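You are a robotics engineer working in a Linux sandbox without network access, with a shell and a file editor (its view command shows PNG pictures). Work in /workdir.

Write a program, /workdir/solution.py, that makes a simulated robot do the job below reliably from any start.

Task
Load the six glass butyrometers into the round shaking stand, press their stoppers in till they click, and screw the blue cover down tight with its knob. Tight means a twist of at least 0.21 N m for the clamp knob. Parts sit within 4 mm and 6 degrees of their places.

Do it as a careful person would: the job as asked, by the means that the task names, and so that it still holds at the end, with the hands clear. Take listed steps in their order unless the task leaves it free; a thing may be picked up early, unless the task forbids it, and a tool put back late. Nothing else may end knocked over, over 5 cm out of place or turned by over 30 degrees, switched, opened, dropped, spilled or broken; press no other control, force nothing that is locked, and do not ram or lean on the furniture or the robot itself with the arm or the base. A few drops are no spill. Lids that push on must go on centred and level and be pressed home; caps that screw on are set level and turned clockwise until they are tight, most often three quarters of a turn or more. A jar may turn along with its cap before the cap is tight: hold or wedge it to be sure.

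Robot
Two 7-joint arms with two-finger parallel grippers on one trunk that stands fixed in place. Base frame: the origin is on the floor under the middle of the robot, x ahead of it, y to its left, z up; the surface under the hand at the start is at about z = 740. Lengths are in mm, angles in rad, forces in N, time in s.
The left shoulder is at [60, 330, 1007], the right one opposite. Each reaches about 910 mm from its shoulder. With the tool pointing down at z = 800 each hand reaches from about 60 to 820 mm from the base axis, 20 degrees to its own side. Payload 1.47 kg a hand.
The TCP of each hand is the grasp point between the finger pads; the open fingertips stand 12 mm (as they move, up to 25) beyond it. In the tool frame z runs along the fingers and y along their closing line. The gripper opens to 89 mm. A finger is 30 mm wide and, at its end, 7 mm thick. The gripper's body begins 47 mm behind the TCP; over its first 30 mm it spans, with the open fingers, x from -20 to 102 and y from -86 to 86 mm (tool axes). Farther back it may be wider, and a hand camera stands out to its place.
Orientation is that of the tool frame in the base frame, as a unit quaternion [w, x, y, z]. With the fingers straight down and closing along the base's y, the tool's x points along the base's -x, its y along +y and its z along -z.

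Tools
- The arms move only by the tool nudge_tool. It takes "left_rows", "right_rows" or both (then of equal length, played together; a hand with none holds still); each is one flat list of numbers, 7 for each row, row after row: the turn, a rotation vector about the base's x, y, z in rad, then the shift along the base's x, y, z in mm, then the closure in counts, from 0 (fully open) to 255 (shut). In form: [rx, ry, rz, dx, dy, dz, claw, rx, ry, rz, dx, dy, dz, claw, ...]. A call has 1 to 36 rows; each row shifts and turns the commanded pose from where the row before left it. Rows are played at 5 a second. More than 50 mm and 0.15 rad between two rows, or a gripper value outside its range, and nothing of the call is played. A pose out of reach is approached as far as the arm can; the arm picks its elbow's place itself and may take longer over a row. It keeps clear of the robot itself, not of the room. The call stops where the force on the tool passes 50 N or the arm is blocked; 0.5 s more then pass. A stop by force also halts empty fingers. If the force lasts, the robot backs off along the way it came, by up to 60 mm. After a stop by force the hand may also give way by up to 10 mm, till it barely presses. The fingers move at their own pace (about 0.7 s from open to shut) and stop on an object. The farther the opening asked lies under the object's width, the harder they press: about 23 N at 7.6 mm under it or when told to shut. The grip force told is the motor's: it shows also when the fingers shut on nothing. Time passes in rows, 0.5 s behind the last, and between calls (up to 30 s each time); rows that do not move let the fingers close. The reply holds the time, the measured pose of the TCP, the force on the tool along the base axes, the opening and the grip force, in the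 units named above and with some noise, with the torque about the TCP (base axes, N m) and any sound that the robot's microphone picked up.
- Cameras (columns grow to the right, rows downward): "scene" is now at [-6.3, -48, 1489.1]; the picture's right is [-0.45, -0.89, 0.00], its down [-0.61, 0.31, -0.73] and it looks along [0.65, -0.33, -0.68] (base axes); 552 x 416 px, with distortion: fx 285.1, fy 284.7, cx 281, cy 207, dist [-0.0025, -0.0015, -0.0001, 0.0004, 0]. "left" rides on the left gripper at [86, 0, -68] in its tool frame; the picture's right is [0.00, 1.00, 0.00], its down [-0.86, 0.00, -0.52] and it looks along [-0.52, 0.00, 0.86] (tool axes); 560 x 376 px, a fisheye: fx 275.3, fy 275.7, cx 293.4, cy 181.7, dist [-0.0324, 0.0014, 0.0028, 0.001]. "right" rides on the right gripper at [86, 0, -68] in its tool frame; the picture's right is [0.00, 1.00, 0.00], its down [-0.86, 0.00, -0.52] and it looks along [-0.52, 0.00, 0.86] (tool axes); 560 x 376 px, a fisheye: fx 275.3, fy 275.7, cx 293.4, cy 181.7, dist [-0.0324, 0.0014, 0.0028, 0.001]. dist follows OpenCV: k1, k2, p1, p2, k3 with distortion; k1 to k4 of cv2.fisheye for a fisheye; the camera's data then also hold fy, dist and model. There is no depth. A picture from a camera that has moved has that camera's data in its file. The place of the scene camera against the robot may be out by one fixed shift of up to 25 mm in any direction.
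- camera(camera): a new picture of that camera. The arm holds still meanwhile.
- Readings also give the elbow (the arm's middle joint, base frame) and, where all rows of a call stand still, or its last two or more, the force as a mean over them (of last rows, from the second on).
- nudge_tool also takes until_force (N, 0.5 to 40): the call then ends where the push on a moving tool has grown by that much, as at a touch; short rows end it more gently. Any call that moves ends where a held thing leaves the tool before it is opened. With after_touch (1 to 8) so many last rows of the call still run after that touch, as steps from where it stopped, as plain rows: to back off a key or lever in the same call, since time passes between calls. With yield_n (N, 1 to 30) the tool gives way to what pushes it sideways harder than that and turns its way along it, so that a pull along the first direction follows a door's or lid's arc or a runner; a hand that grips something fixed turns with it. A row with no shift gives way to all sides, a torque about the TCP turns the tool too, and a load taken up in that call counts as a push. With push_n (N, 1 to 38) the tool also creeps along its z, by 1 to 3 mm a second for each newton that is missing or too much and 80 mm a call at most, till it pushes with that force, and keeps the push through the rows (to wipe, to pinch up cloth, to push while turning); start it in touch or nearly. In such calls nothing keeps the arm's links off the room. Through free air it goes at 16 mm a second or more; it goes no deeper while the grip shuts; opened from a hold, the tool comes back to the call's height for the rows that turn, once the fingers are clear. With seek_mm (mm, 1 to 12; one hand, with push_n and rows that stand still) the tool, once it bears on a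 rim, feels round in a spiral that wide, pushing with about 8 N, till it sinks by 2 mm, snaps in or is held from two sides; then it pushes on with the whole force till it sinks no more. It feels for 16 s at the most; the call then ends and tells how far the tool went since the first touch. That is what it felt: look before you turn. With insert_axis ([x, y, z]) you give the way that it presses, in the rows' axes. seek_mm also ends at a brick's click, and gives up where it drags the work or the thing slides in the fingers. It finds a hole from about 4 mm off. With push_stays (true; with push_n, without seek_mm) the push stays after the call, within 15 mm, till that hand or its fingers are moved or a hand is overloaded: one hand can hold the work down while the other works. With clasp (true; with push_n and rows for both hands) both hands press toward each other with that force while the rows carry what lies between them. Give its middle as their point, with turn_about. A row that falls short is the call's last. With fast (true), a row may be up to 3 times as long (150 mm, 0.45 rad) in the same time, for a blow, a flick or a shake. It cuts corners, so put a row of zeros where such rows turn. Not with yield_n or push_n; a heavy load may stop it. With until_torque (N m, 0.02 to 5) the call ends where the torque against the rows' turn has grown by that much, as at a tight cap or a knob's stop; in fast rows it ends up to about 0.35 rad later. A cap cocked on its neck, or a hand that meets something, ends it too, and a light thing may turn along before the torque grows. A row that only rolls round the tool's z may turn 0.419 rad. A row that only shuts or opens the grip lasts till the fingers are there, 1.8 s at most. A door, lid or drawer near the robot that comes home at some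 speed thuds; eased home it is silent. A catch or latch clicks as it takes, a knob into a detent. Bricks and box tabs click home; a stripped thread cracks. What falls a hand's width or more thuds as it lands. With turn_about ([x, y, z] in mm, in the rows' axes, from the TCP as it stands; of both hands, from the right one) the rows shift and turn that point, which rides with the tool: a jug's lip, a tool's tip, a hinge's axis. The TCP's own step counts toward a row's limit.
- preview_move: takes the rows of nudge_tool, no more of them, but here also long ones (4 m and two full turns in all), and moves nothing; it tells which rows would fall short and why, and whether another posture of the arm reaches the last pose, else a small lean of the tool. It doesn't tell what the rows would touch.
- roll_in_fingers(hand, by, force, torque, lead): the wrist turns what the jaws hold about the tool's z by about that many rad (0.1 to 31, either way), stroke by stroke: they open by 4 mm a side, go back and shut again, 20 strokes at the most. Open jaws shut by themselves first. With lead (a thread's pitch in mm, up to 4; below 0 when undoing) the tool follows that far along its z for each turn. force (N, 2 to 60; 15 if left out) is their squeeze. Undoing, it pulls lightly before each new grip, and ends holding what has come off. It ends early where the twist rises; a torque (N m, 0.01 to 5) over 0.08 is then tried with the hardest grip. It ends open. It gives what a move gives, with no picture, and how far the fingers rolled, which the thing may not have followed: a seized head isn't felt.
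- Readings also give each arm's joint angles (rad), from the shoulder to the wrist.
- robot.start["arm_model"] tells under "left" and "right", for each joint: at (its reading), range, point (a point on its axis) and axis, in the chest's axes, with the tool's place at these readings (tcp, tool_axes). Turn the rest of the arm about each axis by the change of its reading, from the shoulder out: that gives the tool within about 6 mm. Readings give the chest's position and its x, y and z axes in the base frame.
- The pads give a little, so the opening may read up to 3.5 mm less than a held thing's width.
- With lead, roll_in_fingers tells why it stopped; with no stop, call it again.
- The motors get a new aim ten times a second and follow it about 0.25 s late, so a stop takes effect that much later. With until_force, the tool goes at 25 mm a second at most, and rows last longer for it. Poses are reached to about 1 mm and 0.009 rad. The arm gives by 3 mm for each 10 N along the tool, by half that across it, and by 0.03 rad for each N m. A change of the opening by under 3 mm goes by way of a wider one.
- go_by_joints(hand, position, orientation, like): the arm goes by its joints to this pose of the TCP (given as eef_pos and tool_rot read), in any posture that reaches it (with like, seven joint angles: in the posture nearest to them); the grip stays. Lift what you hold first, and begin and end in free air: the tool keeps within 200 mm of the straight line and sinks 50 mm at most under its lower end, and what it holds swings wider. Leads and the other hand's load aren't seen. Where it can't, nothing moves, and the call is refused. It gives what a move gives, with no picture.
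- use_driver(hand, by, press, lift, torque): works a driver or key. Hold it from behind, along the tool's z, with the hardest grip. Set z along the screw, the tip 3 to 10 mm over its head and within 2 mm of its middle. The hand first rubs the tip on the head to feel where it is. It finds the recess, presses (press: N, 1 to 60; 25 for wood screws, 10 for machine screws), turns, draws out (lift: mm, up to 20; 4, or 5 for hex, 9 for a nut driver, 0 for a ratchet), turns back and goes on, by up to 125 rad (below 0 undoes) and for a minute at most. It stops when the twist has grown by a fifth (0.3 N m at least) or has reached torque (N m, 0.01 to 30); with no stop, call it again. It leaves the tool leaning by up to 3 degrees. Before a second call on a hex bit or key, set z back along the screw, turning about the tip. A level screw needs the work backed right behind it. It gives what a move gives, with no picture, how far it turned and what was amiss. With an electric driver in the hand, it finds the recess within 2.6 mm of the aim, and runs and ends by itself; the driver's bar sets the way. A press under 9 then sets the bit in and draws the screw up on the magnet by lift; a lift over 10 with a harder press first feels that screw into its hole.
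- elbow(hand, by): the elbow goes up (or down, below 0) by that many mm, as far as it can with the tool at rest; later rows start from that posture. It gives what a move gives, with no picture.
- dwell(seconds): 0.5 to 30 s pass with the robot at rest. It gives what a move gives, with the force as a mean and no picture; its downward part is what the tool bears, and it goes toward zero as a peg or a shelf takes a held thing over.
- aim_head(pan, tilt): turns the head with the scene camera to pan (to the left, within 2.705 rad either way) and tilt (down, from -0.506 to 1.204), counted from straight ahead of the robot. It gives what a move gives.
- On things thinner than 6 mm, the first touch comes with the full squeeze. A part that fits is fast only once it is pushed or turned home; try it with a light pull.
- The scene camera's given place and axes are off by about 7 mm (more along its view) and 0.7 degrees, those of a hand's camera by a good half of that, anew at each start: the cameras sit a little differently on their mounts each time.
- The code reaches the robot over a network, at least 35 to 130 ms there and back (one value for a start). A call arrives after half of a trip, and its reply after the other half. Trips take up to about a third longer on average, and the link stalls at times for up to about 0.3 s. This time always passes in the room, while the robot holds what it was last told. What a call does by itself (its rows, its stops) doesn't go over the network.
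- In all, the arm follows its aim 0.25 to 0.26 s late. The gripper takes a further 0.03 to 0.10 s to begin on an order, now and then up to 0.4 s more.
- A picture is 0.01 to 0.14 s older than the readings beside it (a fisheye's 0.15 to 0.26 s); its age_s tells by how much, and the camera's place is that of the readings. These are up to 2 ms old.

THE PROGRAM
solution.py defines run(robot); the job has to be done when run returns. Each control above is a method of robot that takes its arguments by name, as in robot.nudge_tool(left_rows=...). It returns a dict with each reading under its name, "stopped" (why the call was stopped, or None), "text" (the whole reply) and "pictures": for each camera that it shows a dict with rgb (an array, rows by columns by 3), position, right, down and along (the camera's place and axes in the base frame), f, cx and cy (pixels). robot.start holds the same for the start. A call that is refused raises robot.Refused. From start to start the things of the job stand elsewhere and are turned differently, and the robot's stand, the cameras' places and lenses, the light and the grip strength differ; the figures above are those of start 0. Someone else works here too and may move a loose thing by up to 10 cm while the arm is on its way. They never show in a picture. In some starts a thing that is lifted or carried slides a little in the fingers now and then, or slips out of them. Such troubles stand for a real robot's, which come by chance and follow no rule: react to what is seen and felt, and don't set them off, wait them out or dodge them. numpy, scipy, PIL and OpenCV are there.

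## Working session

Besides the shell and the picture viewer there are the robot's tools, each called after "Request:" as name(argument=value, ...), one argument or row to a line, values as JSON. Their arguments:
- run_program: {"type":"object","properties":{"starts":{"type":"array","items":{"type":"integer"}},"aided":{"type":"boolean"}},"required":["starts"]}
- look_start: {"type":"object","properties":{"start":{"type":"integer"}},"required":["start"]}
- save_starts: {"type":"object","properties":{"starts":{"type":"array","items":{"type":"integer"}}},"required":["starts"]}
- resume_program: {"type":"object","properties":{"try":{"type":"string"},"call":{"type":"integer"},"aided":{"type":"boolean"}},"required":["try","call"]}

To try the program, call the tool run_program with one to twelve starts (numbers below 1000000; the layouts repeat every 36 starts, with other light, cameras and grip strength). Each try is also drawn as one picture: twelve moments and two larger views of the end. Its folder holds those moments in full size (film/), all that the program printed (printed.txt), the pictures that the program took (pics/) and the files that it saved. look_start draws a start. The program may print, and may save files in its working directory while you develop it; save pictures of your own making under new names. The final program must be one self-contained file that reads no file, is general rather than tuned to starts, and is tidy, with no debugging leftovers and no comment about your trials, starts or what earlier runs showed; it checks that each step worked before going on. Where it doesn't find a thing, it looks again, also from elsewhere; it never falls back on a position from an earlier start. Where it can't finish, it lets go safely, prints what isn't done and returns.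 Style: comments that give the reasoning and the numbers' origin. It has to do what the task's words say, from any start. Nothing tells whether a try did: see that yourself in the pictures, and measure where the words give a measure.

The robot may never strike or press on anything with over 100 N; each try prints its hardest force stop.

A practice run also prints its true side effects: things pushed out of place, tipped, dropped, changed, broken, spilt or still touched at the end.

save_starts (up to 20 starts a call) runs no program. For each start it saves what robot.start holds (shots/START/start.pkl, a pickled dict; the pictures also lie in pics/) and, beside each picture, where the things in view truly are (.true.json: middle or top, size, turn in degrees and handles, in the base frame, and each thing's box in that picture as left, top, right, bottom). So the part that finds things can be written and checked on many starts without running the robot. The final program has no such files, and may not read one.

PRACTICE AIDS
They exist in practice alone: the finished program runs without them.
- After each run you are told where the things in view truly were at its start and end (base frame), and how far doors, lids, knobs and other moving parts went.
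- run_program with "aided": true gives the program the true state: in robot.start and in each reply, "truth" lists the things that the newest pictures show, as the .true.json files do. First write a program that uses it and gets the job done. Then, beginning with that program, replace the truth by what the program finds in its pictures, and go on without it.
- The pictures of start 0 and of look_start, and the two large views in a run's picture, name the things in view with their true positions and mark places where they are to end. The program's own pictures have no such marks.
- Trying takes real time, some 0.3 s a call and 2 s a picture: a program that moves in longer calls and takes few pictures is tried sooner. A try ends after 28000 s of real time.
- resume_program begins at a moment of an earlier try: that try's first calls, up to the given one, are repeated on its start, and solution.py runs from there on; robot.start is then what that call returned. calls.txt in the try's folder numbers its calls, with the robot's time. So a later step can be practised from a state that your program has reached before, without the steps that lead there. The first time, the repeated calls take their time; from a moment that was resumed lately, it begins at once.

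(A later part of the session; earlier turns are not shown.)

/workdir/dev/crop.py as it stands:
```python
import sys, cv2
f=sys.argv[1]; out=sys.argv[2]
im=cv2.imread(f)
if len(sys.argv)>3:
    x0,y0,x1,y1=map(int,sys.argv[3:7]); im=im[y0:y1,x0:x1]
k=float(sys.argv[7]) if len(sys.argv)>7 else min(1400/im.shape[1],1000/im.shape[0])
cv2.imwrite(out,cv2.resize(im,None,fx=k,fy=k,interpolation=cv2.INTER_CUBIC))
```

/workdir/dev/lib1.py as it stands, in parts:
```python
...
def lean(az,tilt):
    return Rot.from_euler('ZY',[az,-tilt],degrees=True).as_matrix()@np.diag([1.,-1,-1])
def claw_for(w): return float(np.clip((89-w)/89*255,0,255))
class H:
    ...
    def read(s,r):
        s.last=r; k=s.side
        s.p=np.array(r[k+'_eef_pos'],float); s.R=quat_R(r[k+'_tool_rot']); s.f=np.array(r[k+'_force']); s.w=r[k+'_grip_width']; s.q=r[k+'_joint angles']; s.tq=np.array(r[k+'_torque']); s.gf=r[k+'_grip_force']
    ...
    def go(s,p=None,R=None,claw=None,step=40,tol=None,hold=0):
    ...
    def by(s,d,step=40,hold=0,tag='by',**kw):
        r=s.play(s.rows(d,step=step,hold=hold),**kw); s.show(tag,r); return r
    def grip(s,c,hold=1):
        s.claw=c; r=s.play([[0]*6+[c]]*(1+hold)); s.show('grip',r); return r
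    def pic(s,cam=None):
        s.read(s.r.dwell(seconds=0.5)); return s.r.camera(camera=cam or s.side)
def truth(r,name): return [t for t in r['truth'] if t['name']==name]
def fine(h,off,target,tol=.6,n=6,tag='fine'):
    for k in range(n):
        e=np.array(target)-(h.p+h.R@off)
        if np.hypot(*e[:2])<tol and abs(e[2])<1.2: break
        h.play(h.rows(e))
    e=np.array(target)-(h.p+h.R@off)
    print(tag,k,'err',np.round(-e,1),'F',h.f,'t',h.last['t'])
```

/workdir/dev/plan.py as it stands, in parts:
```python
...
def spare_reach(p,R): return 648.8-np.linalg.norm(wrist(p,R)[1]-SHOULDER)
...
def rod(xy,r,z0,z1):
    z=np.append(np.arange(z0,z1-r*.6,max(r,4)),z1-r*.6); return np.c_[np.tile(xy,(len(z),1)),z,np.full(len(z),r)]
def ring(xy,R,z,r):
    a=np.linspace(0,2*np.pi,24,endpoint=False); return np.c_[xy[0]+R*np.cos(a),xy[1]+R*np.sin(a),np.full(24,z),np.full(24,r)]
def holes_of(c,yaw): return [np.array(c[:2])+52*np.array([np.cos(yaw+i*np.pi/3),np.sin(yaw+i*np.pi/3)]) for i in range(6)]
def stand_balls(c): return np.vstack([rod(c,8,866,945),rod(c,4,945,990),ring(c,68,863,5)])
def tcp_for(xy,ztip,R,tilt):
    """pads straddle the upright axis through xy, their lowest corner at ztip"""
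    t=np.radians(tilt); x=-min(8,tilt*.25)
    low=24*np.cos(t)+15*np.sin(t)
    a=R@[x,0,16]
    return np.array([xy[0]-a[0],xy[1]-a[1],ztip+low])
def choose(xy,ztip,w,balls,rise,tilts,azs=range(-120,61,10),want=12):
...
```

View /workdir/runs/009_start0/film.png

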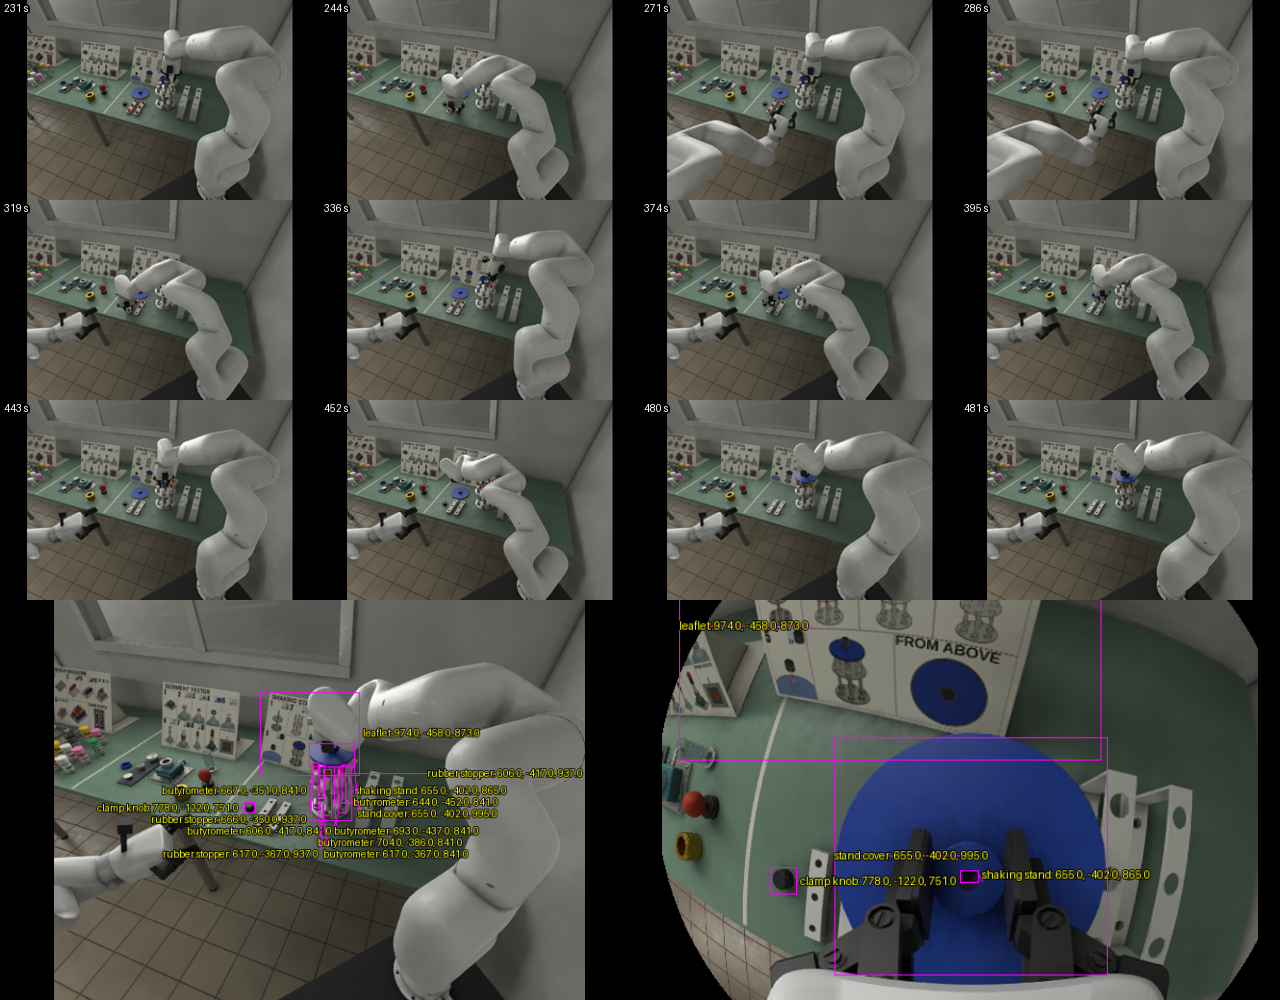

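```bash
cd /workdir; cat dev/sheet.py; P=runs/009_start0/pics; python dev/sheet.py v/a.png 2 1.3 $P/426_right.png $P/433_right.png $P/441_right.png $P/449_right.png $P/457_right.png $P/461_right.png
```

```text
import sys, cv2, numpy as np, os
out=sys.argv[1]; cols=int(sys.argv[2]); k=float(sys.argv[3]); fs=sys.argv[4:]
ims=[]
for f in fs:
    im=cv2.imread(f); im=cv2.resize(im,None,fx=k,fy=k,interpolation=cv2.INTER_CUBIC if k>1 else cv2.INTER_AREA)
    cv2.putText(im,'/'.join(f.split('/')[-3::2])[:-4],(5,15),0,0.5,(0,255,255),1); ims.append(im)
H=max(i.shape[0] for i in ims); W=max(i.shape[1] for i in ims)
rows=(len(ims)+cols-1)//cols
S=np.zeros((rows*H,cols*W,3),np.uint8)
for i,im in enumerate(ims): S[i//cols*H:i//cols*H+im.shape[0],i%cols*W:i%cols*W+im.shape[1]]=im
cv2.imwrite(out,S)
```

View /workdir/v/a.png

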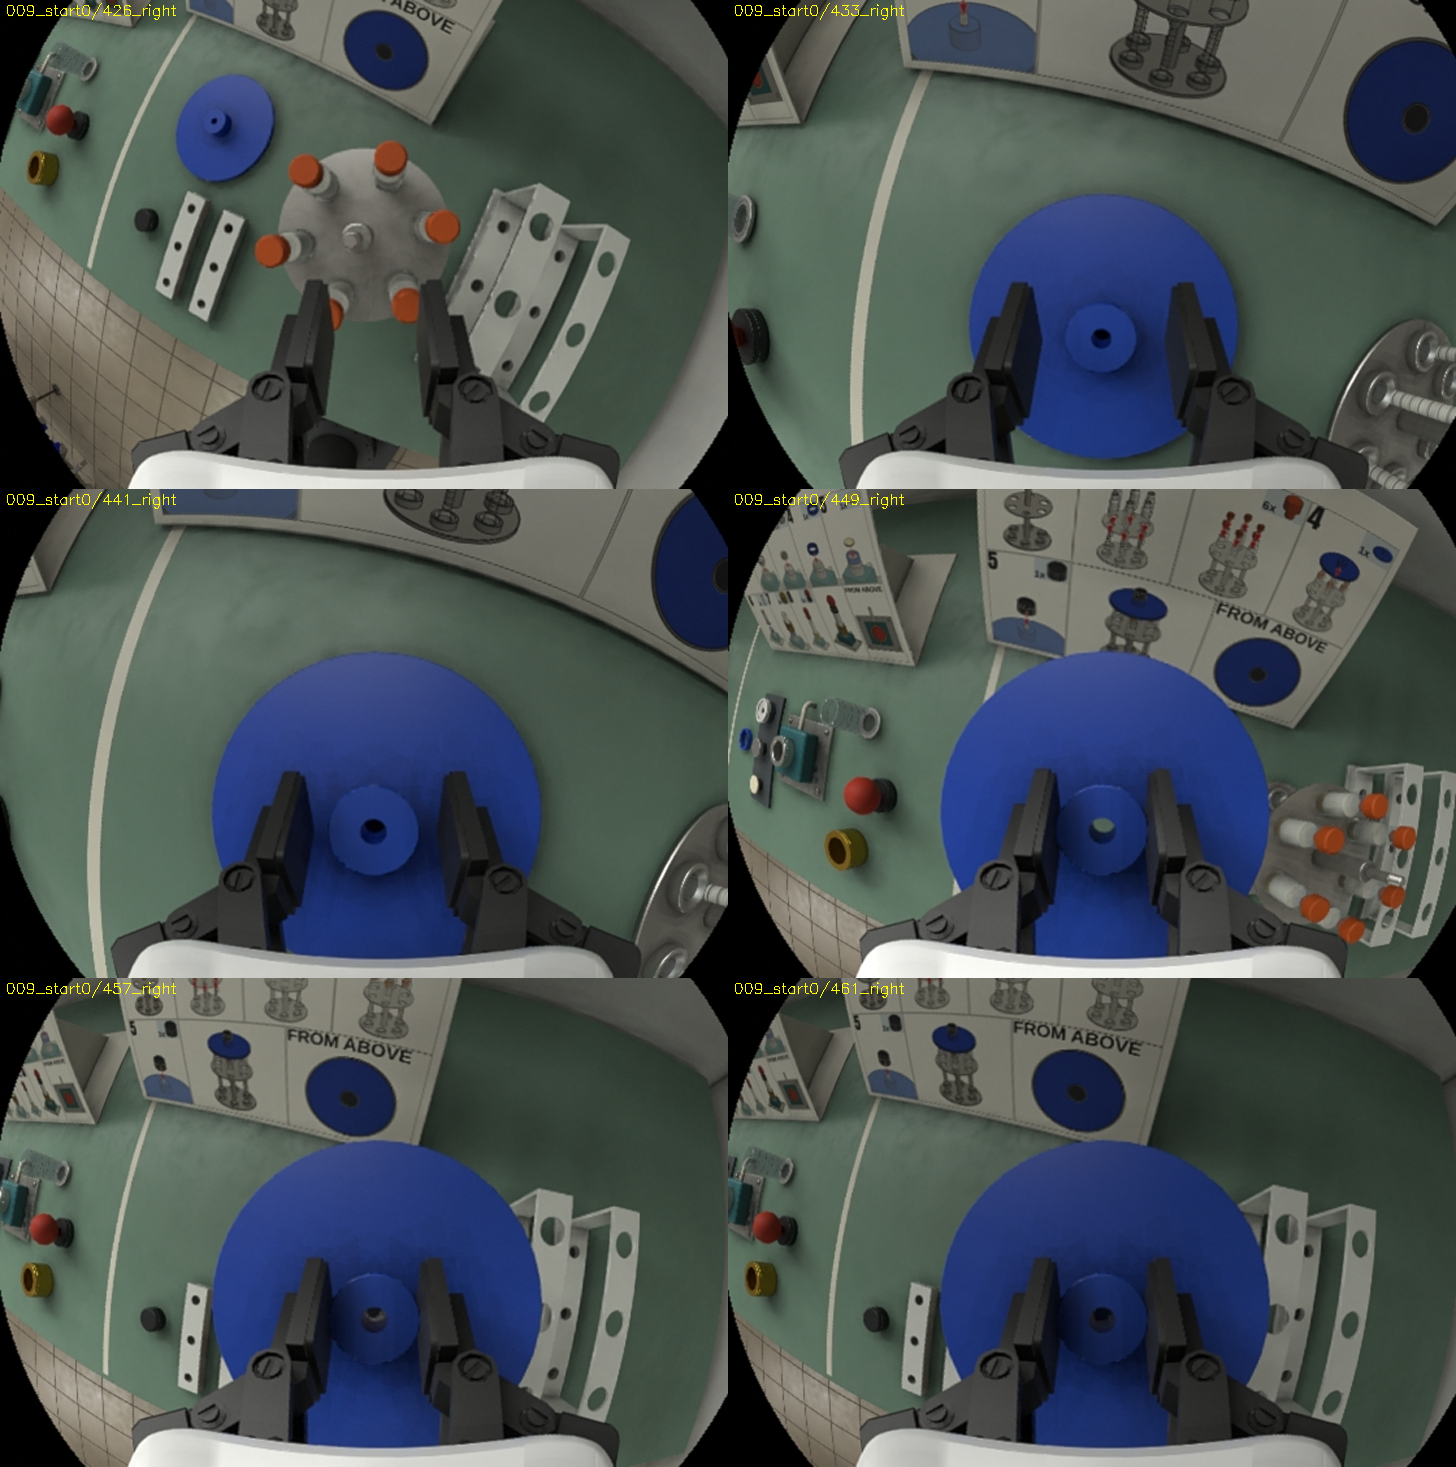

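```bash
cd /workdir; cat > dev/exp.py <<'EOF'
def run(robot):
    h=H(robot,claw=255)
    c=np.array([655,-402.]); Hs=holes_of(c,np.radians(-162.2))
    off=np.array([-2.718,0.03,10.377])
    r=h.by([0,0,-50],2,until_force=5); print('top',h.p+h.R@off)
    h.grip(claw_for(46)); h.by([0,0,45],15); r=h.pic(); print(truth(r,'stand cover'))
    B=np.vstack([stand_balls(c)]+[rod(e,11,866,950) for e in Hs]+[ring(c,68,955,8)])
    k=np.array([778,-122.])
    _,az,t,rm,g,a=choose(k,746,45,B,50,range(10,61,5),range(-60,61,5)); R=lean(az,t); print('KNOB',az,t,rm,g,a)
    p=tcp_for(k,746,R,t); top=np.r_[k,763]
    h.go([p[0]-70,p[1]-20,1040],R,claw=claw_for(48)); h.go(p+[-10,0,120],R); h.go(p+[0,0,40],R,tol=1); h.pic(); h.go(p+[0,0,3],R); fine(h,np.zeros(3),p); h.pic()
    h.grip(255); off=h.R.T@(top-h.p); print(off); h.by([0,0,25],10,hold=3); h.pic()
    h.go(p+[-10,0,150],R); h.go(p+[-60,0,290],R); h.pic()
    q=np.r_[c,990+23+3]
    h.go(q-R@off+[0,0,15],R,tol=1); fine(h,off,q); r=h.pic(); print(truth(r,'clamp knob'))
    r=h.by([0,0,-30],1,until_force=4); print('top',h.p+h.R@off); r=h.pic(); print(truth(r,'clamp knob'))
    h.grip(claw_for(46)); r=h.pic(); print(truth(r,'clamp knob'));h.by([0,0,30],15); r=h.pic(); print(truth(r,'clamp knob'))
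EOF
cat dev/lib1.py dev/plan.py dev/exp.py > solution.py
python - <<'EOF'
import json,glob,numpy as np
exec(open('dev/lib1.py').read()); exec(open('dev/plan.py').read())
for s in range(36):
    T=json.load(open(glob.glob(f'shots/{s}/pics/*scene.true.json')[0]))
    if isinstance(T,dict): T=T.get('things',T)
    st=[t for t in T if t['name']=='shaking stand']
    if st:
        c=st[0]['centre']; print(s,c[:2],[round(spare_reach(np.array([c[0],c[1],z]),lean(0,0))) for z in (1005,1030,1050)],end=' | ')
EOF
```

```text
0 [655.0, -402.0] [71, 60, 51] | 1 [664.0, -402.0] [63, 52, 43] | 2 [662.0, -412.0] [64, 53, 43] | 3 [675.0, -410.0] [52, 41, 32] | 4 [663.0, -368.0] [67, 56, 46] | 5 [682.0, -418.0] [45, 34, 25] | 6 [670.0, -383.0] [59, 48, 39] | 7 [661.0, -418.0] [64, 53, 44] | 8 [681.0, -445.0] [42, 31, 22] | 9 [691.0, -426.0] [36, 25, 16] | 10 [650.0, -379.0] [78, 66, 57] | 11 [635.0, -390.0] [90, 79, 69] | 12 [697.0, -411.0] [32, 22, 13] | 13 [695.0, -421.0] [33, 22, 13] | 14 [711.0, -432.0] [17, 6, -2] | 15 [655.0, -370.0] [74, 63, 53] | 16 [637.0, -399.0] [87, 76, 66] | 17 [654.0, -396.0] [73, 62, 52] | 18 [651.0, -391.0] [76, 65, 55] | 19 [679.0, -397.0] [50, 39, 30] | 20 [718.0, -400.0] [14, 4, -5] | 21 [654.0, -389.0] [73, 62, 53] | 22 [707.0, -418.0] [22, 12, 3] | 23 [659.0, -373.0] [70, 59, 50] | 24 [664.0, -378.0] [65, 54, 45] | 25 [713.0, -417.0] [17, 7, -2] | 26 [655.0, -426.0] [68, 57, 48] | 27 [675.0, -413.0] [52, 41, 32] | 28 [643.0, -385.0] [83, 72, 63] | 29 [650.0, -370.0] [78, 67, 58] | 30 [660.0, -394.0] [67, 56, 47] | 31 [652.0, -401.0] [74, 63, 53] | 32 [673.0, -396.0] [55, 45, 35] | 33 [649.0, -385.0] [78, 67, 57] | 34 [671.0, -410.0] [56, 45, 36] | 35 [660.0, -414.0] [65, 54, 45] | 
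```

Request:
resume_program(
  try="009_start0",
  call=413,
  aided=true,
)

```text
start 0: the program ran to its end; ended at 543 s after 40 calls; force stops 0; side effects: none; picture: runs/010_start0/film.png
truly, at the start (base frame, mm): shaking stand middle [655.0, -402.0, 865.0], turned -162.0 degrees; butyrometer middle [502.0, -446.0, 841.0], turned -135.0 degrees; butyrometer middle [442.0, -506.0, 841.0], turned -135.0 degrees; butyrometer middle [555.0, -499.0, 841.0], turned -135.0 degrees; butyrometer middle [495.0, -559.0, 841.0], turned -135.0 degrees; butyrometer middle [608.0, -552.0, 841.0], turned -135.0 degrees; butyrometer middle [548.0, -612.0, 841.0], turned -135.0 degrees; stand cover middle [850.0, -271.0, 755.0], turned -125.0 degrees; rubber stopper middle [646.0, -172.0, 759.0], turned -135.0 degrees; rubber stopper middle [688.0, -130.0, 759.0], turned -135.0 degrees; rubber stopper middle [682.0, -209.0, 759.0], turned -135.0 degrees; rubber stopper middle [725.0, -166.0, 759.0], turned -135.0 degrees; rubber stopper middle [719.0, -246.0, 759.0], turned -135.0 degrees; rubber stopper middle [762.0, -203.0, 759.0], turned -135.0 degrees; clamp knob middle [778.0, -122.0, 751.0], turned -125.0 degrees
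truly, at the end (base frame, mm): shaking stand middle [651.0, -396.0, 865.0], turned -166.0 degrees; butyrometer middle [686.0, -434.0, 841.0], turned -138.0 degrees; butyrometer middle [600.0, -409.0, 841.0], turned -155.0 degrees; butyrometer middle [701.0, -383.0, 841.0], turned -139.0 degrees; butyrometer middle [615.0, -360.0, 841.0], turned -131.0 degrees; butyrometer middle [665.0, -347.0, 841.0], turned -133.0 degrees; butyrometer middle [636.0, -446.0, 841.0], turned -137.0 degrees; stand cover middle [767.0, -424.0, 755.0], turned -102.0 degrees; rubber stopper middle [600.0, -409.0, 937.0], turned -156.0 degrees; rubber stopper middle [636.0, -446.0, 937.0], turned -108.0 degrees; rubber stopper middle [686.0, -434.0, 937.0], turned -170.0 degrees; rubber stopper middle [703.0, -388.0, 944.0], turned -160.0 degrees; rubber stopper middle [719.0, -246.0, 759.0], turned -135.0 degrees; rubber stopper middle [762.0, -204.0, 759.0], turned -130.0 degrees; clamp knob middle [654.0, -425.0, 882.0], turned -49.0 degrees; leaflet middle [979.0, -461.0, 873.0], turned -140.0 degrees
77645 157.50227210917905 122.83413137344488
go [ 707.3 -141.7 1040. ] 0 err [-2.1  0.2 -2. ] [-0.0004 -0.0039  0.0002] F [-0.9 -0.3  0.5] w 47.4 q [ 0.3   0.48  0.07  1.29 -0.29  1.12  0.8 ] t 512.0 
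go [ 767.3 -121.7  893.7] 0 err [-1.5  0.2 -1.4] [-0.0004 -0.0039  0.0002] F [ 0.  -0.3  0.3] w 47.9 q [ 0.32  0.83  0.04  1.14 -0.31  0.92  0.85] t 514.1 
go [ 777.3 -121.7  813.7] 0 err [ 3.1 -1.   2.2] [-0.     -0.0019  0.0002] F [0.6 1.2 0.2] w 47.5 q [ 0.32  0.98  0.02  1.09 -0.32  0.82  0.87] t 515.2 
go [ 777.3 -121.7  776.7] 0 err [0.8 0.4 4.2] [ 0.0008 -0.0084  0.0004] F [0.3 0.9 1.6] w 47.8 q [ 0.33  1.02  0.    1.12 -0.33  0.74  0.9 ] t 517.0 
fine 3 err [ 0.1 -0.1 -0.9] F [-0.3  0.7  0.3] t 520.0
grip t 522.2 p [ 777.6 -121.8  772.9] F [0.1 0.9 0.6] T [ 0.03  0.02 -0.02] w 31.6 22.9 
[-3.00397415  0.06079403  9.44364566]
by t 523.9 p [ 777.5 -122.   798.5] F [0.3 0.2 0.6] T [ 0.03  0.   -0.01] w 31.6 23.3 
go [ 767.3 -121.7  923.7] 0 err [2.3 2.5 0.2] [-0.0036  0.0027  0.0013] F [ 0.1 -0.1 -0.8] w 31.6 q [ 0.34  0.83  0.02  1.04 -0.28  1.02  0.82] t 526.5 
go [ 717.3 -121.7 1063.7] 0 err [ 1.  -2.7 -0.9] [-0.0036  0.0027  0.0013] F [ 0.  -1.   0.6] w 31.6 q [ 0.36  0.58  0.03  1.05 -0.26  1.25  0.78] t 528.0 
go [ 654.6 -401.8 1040.9] 0 err [-3.6  1.3  1.4] [-0.0039  0.0008  0.0014] F [-0.6  0.7 -0.4] w 31.6 q [-0.01  0.14 -0.09  1.77 -0.1   0.9   0.3 ] t 531.2 
fine 4 err [ 0.   0.6 -0.2] F [ 0.2  1.2 -0.8] t 534.1
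[{'name': 'clamp knob', 'centre': [655.0, -401.0, 1004.0], 'size': [32.0, 32.0, 23.0], 'yaw': -125.0, 'tilt': 0, 'foot_top_z': [993.0, 1016.0]}]
by t 537.5 p [ 655.1 -401.5 1022.3] F [-0.8  0.6  1.2] T [-0.02 -0.01 -0.03] w 31.6 23.3 stopped in row 9 (right hand): the force on the tool changed by as much as was asked; the commanded pose now lies on the row's line, as far along as the tool got
top [ 655.47370634 -401.73796634 1012.39981235]
[{'name': 'clamp knob', 'centre': [654.0, -402.0, 1001.0], 'size': [32.0, 32.0, 23.0], 'yaw': -125.0, 'tilt': 0, 'foot_top_z': [989.0, 1013.0]}]
grip t 539.7 p [ 654.5 -402.2 1022.1] F [-0.3 -0.2 -0.4] T [0.02 0.   0.01] w 46.5 0.2 
[{'name': 'clamp knob', 'centre': [654.0, -425.0, 882.0], 'size': [32.0, 32.0, 23.0], 'yaw': -49.0, 'tilt': 86, 'foot_top_z': [860.0, 903.0]}]
by t 541.7 p [ 654.2 -401.2 1053.1] F [ 1.  -0.5  0.7] T [-0.01 -0.02  0.01] w 46.5 0.1 
[{'name': 'clamp knob', 'centre': [654.0, -425.0, 882.0], 'size': [32.0, 32.0, 23.0], 'yaw': -49.0, 'tilt': 86, 'foot_top_z': [860.0, 903.0]}]
```

```bash
cd /workdir; head -8 runs/010_start0/printed.txt | cut -c1-400; ls runs/010_start0 runs/010_start0/pics | grep -v json; head -3 runs/010_start0/calls.txt; for n in 100 210 280 300 350 413; do grep "^$n " runs/0{06,08,09,10}_start0/calls.txt; done
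```

```text
by t 505.0 p [ 659.7 -421.6 1022.4] F [ 1.2 -1.1  0.5] T [ 0.01 -0.02 -0.02] w 31.8 22.1 stopped in row 4 (right hand): the force on the tool changed by as much as was asked; the commanded pose now lies on the row's line, as far along as the tool got
top [ 663.74535229 -424.09115514 1012.78231712]
grip t 506.9 p [ 659.2 -420.8 1021.6] F [ 0.2 -0.7  0.2] T [0.   0.02 0.02] w 46.1 0.4 
by t 508.0 p [ 659.8 -420.6 1066.1] F [-0.2  0.5  0.5] T [-0.02  0.    0.  ] w 46.1 0.0 heard: thud
[{'name': 'stand cover', 'centre': [767.0, -424.0, 755.0], 'size': [145.0, 144.0, 30.0], 'yaw': -102.0, 'tilt': 180, 'foot_top_z': [740.0, 770.0]}]
KNOB -20 20 40.86251352277645 157.50227210917905 122.83413137344488
go [ 707.3 -141.7 1040. ] 0 err [-2.1  0.2 -2. ] [-0.0004 -0.0039  0.0002] F [-0.9 -0.3  0.5] w 47.4 q [ 0.3   0.48  0.07  1.29 -0.29  1.12  0.8 ] t 512.0 
go [ 767.3 -121.7  893.7] 0 err [-1.5  0.2 -1.4] [-0.0004 -0.0039  0.0002] F [ 0.  -0.3  0.3] w 47.9 q [ 0.32  0.83  0.04  1.14 -0.31  0.92  0.85] t 514.1 
runs/010_start0:
calls.txt
film
film.png
pics
printed.txt
solution.py

runs/010_start0/pics:
464_right.png
469_right.png
474_right.png
480_right.png
484_right.png
489_right.png
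496_right.png
499_right.png
502_right.png
505_right.png
1 3.0 s nudge_tool
2 5.6 s nudge_tool
3 7.0 s nudge_tool
runs/006_start0/calls.txt:100 118.7 s nudge_tool
runs/008_start0/calls.txt:100 114.6 s nudge_tool
runs/009_start0/calls.txt:100 114.6 s nudge_tool
runs/010_start0/calls.txt:100 114.6 s nudge_tool
runs/006_start0/calls.txt:210 237.3 s nudge_tool
runs/008_start0/calls.txt:210 232.5 s nudge_tool
runs/009_start0/calls.txt:210 232.5 s nudge_tool
runs/010_start0/calls.txt:210 232.5 s nudge_tool
runs/008_start0/calls.txt:280 308.5 s nudge_tool
runs/009_start0/calls.txt:280 308.5 s nudge_tool
runs/010_start0/calls.txt:280 308.5 s nudge_tool
runs/009_start0/calls.txt:300 338.6 s nudge_tool
runs/010_start0/calls.txt:300 338.7 s nudge_tool
runs/009_start0/calls.txt:350 403.1 s nudge_tool
runs/010_start0/calls.txt:350 418.5 s nudge_tool
runs/009_start0/calls.txt:413 481.0 s camera
runs/010_start0/calls.txt:413 503.6 s camera
```

View /workdir/runs/010_start0/film.png

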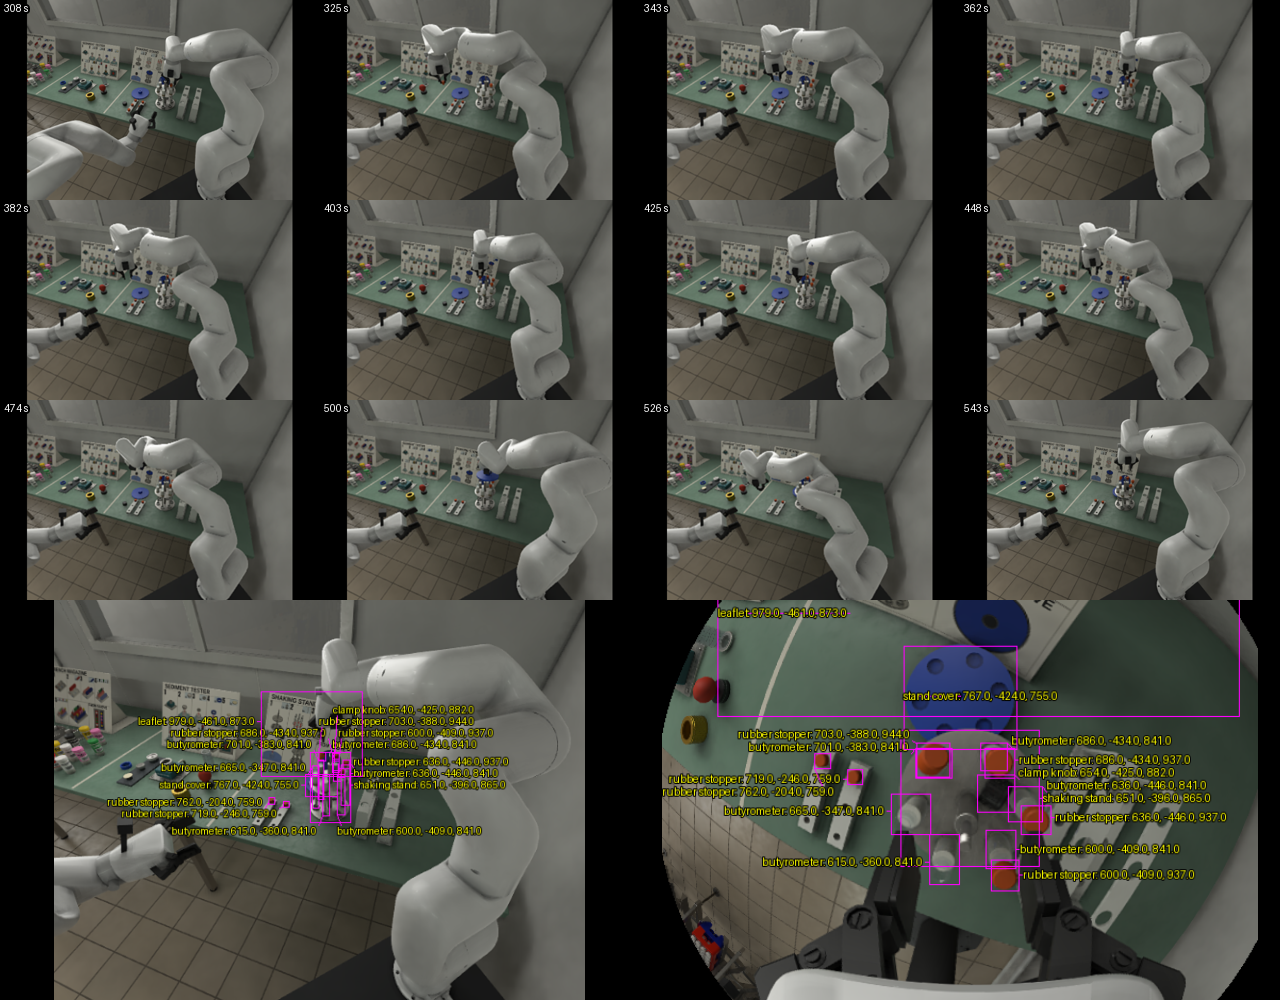

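```bash
cd /workdir; P=runs/010_start0/pics; python dev/crop.py $P/505_right.png v/a.png 200 20 400 200;  python dev/sheet.py v/b.png 2 1.3 $P/464_right.png $P/469_right.png $P/474_right.png $P/484_right.png $P/489_right.png $P/499_right.png
python - <<'EOF'
import json,glob,numpy as np
for s in range(36):
    T=[]
    for f in glob.glob(f'shots/{s}/pics/*.true.json'):
        t=json.load(open(f)); T+= t.get('things',t) if isinstance(t,dict) else t
    g=lambda n:[t for t in T if t['name']==n][:1]
    print(s,[(t['yaw'],t['size']) for n in ('shaking stand','stand cover','clamp knob') for t in g(n)])
print(g('stand cover'),g('clamp knob'),g('shaking stand'))
EOF
```

```text
0 [(-162.0, [150.0, 150.0, 250.0]), (-125.0, [145.0, 144.0, 30.0]), (-125.0, [32.0, 32.0, 23.0])]
1 [(-121.0, [150.0, 150.0, 250.0]), (-146.0, [145.0, 144.0, 30.0]), (-129.0, [32.0, 32.0, 23.0])]
2 [(-162.0, [150.0, 150.0, 250.0]), (-132.0, [145.0, 144.0, 30.0]), (-114.0, [32.0, 32.0, 23.0])]
3 [(-128.0, [150.0, 150.0, 250.0]), (-158.0, [145.0, 144.0, 30.0]), (-148.0, [32.0, 32.0, 23.0])]
4 [(-120.0, [150.0, 150.0, 250.0]), (-129.0, [145.0, 144.0, 30.0]), (-165.0, [32.0, 32.0, 23.0])]
5 [(-157.0, [150.0, 150.0, 250.0]), (-138.0, [145.0, 144.0, 30.0]), (-163.0, [32.0, 32.0, 23.0])]
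6 [(-142.0, [150.0, 150.0, 250.0]), (-128.0, [145.0, 144.0, 30.0]), (-139.0, [32.0, 32.0, 23.0])]
7 [(-109.0, [150.0, 150.0, 250.0]), (-133.0, [145.0, 144.0, 30.0]), (-169.0, [32.0, 32.0, 23.0])]
8 [(-133.0, [150.0, 150.0, 250.0]), (-138.0, [145.0, 144.0, 30.0]), (-139.0, [32.0, 32.0, 23.0])]
9 [(-147.0, [150.0, 150.0, 250.0]), (-138.0, [145.0, 144.0, 30.0]), (-136.0, [32.0, 32.0, 23.0])]
10 [(-145.0, [150.0, 150.0, 250.0]), (-135.0, [145.0, 144.0, 30.0]), (-106.0, [32.0, 32.0, 23.0])]
11 [(-124.0, [150.0, 150.0, 250.0]), (-134.0, [145.0, 144.0, 30.0]), (-130.0, [32.0, 32.0, 23.0])]
12 [(-150.0, [150.0, 150.0, 250.0]), (-133.0, [145.0, 144.0, 30.0]), (-139.0, [32.0, 32.0, 23.0])]
13 [(-150.0, [150.0, 150.0, 250.0]), (-135.0, [145.0, 144.0, 30.0]), (-115.0, [32.0, 32.0, 23.0])]
14 [(-143.0, [150.0, 150.0, 250.0]), (-149.0, [145.0, 144.0, 30.0]), (-136.0, [32.0, 32.0, 23.0])]
15 [(-121.0, [150.0, 150.0, 250.0]), (-144.0, [145.0, 144.0, 30.0]), (-157.0, [32.0, 32.0, 23.0])]
16 [(-125.0, [150.0, 150.0, 250.0]), (-152.0, [145.0, 144.0, 30.0]), (-151.0, [32.0, 32.0, 23.0])]
17 [(-139.0, [150.0, 150.0, 250.0]), (-139.0, [145.0, 144.0, 30.0]), (-144.0, [32.0, 32.0, 23.0])]
18 [(-140.0, [150.0, 150.0, 250.0]), (-161.0, [145.0, 144.0, 30.0]), (-147.0, [32.0, 32.0, 23.0])]
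19 [(-152.0, [150.0, 150.0, 250.0]), (-132.0, [145.0, 144.0, 30.0]), (-161.0, [32.0, 32.0, 23.0])]
20 [(-136.0, [150.0, 150.0, 250.0]), (-135.0, [145.0, 144.0, 30.0]), (-112.0, [32.0, 32.0, 23.0])]
21 [(-138.0, [150.0, 150.0, 250.0]), (-128.0, [145.0, 144.0, 30.0]), (-169.0, [32.0, 32.0, 23.0])]
22 [(-130.0, [150.0, 150.0, 250.0]), (-133.0, [145.0, 144.0, 30.0]), (-103.0, [32.0, 32.0, 23.0])]
23 [(-141.0, [150.0, 150.0, 250.0]), (-116.0, [145.0, 144.0, 30.0]), (-123.0, [32.0, 32.0, 23.0])]
24 [(-135.0, [150.0, 150.0, 250.0]), (-136.0, [145.0, 144.0, 30.0]), (-146.0, [32.0, 32.0, 23.0])]
25 [(-127.0, [150.0, 150.0, 250.0]), (-135.0, [145.0, 144.0, 30.0]), (-162.0, [32.0, 32.0, 23.0])]
26 [(-139.0, [150.0, 150.0, 250.0]), (-135.0, [145.0, 144.0, 30.0]), (-125.0, [32.0, 32.0, 23.0])]
27 [(-161.0, [150.0, 150.0, 250.0]), (-122.0, [145.0, 144.0, 30.0]), (-123.0, [32.0, 32.0, 23.0])]
28 [(-101.0, [150.0, 150.0, 250.0]), (-124.0, [145.0, 144.0, 30.0]), (-150.0, [32.0, 32.0, 23.0])]
29 [(-149.0, [150.0, 150.0, 250.0]), (-125.0, [145.0, 144.0, 30.0]), (-142.0, [32.0, 32.0, 23.0])]
30 [(-153.0, [150.0, 150.0, 250.0]), (-129.0, [145.0, 144.0, 30.0]), (-132.0, [32.0, 32.0, 23.0])]
31 [(-157.0, [150.0, 150.0, 250.0]), (-136.0, [145.0, 144.0, 30.0]), (-148.0, [32.0, 32.0, 23.0])]
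32 [(-160.0, [150.0, 150.0, 250.0]), (-131.0, [145.0, 144.0, 30.0]), (-141.0, [32.0, 32.0, 23.0])]
33 [(-103.0, [150.0, 150.0, 250.0]), (-134.0, [145.0, 144.0, 30.0]), (-127.0, [32.0, 32.0, 23.0])]
34 [(-125.0, [150.0, 150.0, 250.0]), (-127.0, [145.0, 144.0, 30.0]), (-130.0, [32.0, 32.0, 23.0])]
35 [(-151.0, [150.0, 150.0, 250.0]), (-137.0, [145.0, 144.0, 30.0]), (-113.0, [32.0, 32.0, 23.0])]
[{'name': 'stand cover', 'centre': [871.0, -259.0, 755.0], 'size': [145.0, 144.0, 30.0], 'yaw': -137.0, 'tilt': 0, 'foot_top_z': [740.0, 770.0], 'box': [231, 181, 263, 202]}] [{'name': 'clamp knob', 'centre': [764.0, -74.0, 751.0], 'size': [32.0, 32.0, 23.0], 'yaw': -113.0, 'tilt': 0, 'foot_top_z': [740.0, 763.0], 'box': [207, 211, 216, 220]}] [{'name': 'shaking stand', 'centre': [660.0, -414.0, 865.0], 'size': [150.0, 150.0, 250.0], 'yaw': -151.0, 'tilt': 0, 'foot_top_z': [740.0, 990.0], 'box': [279, 162, 317, 225]}]
```

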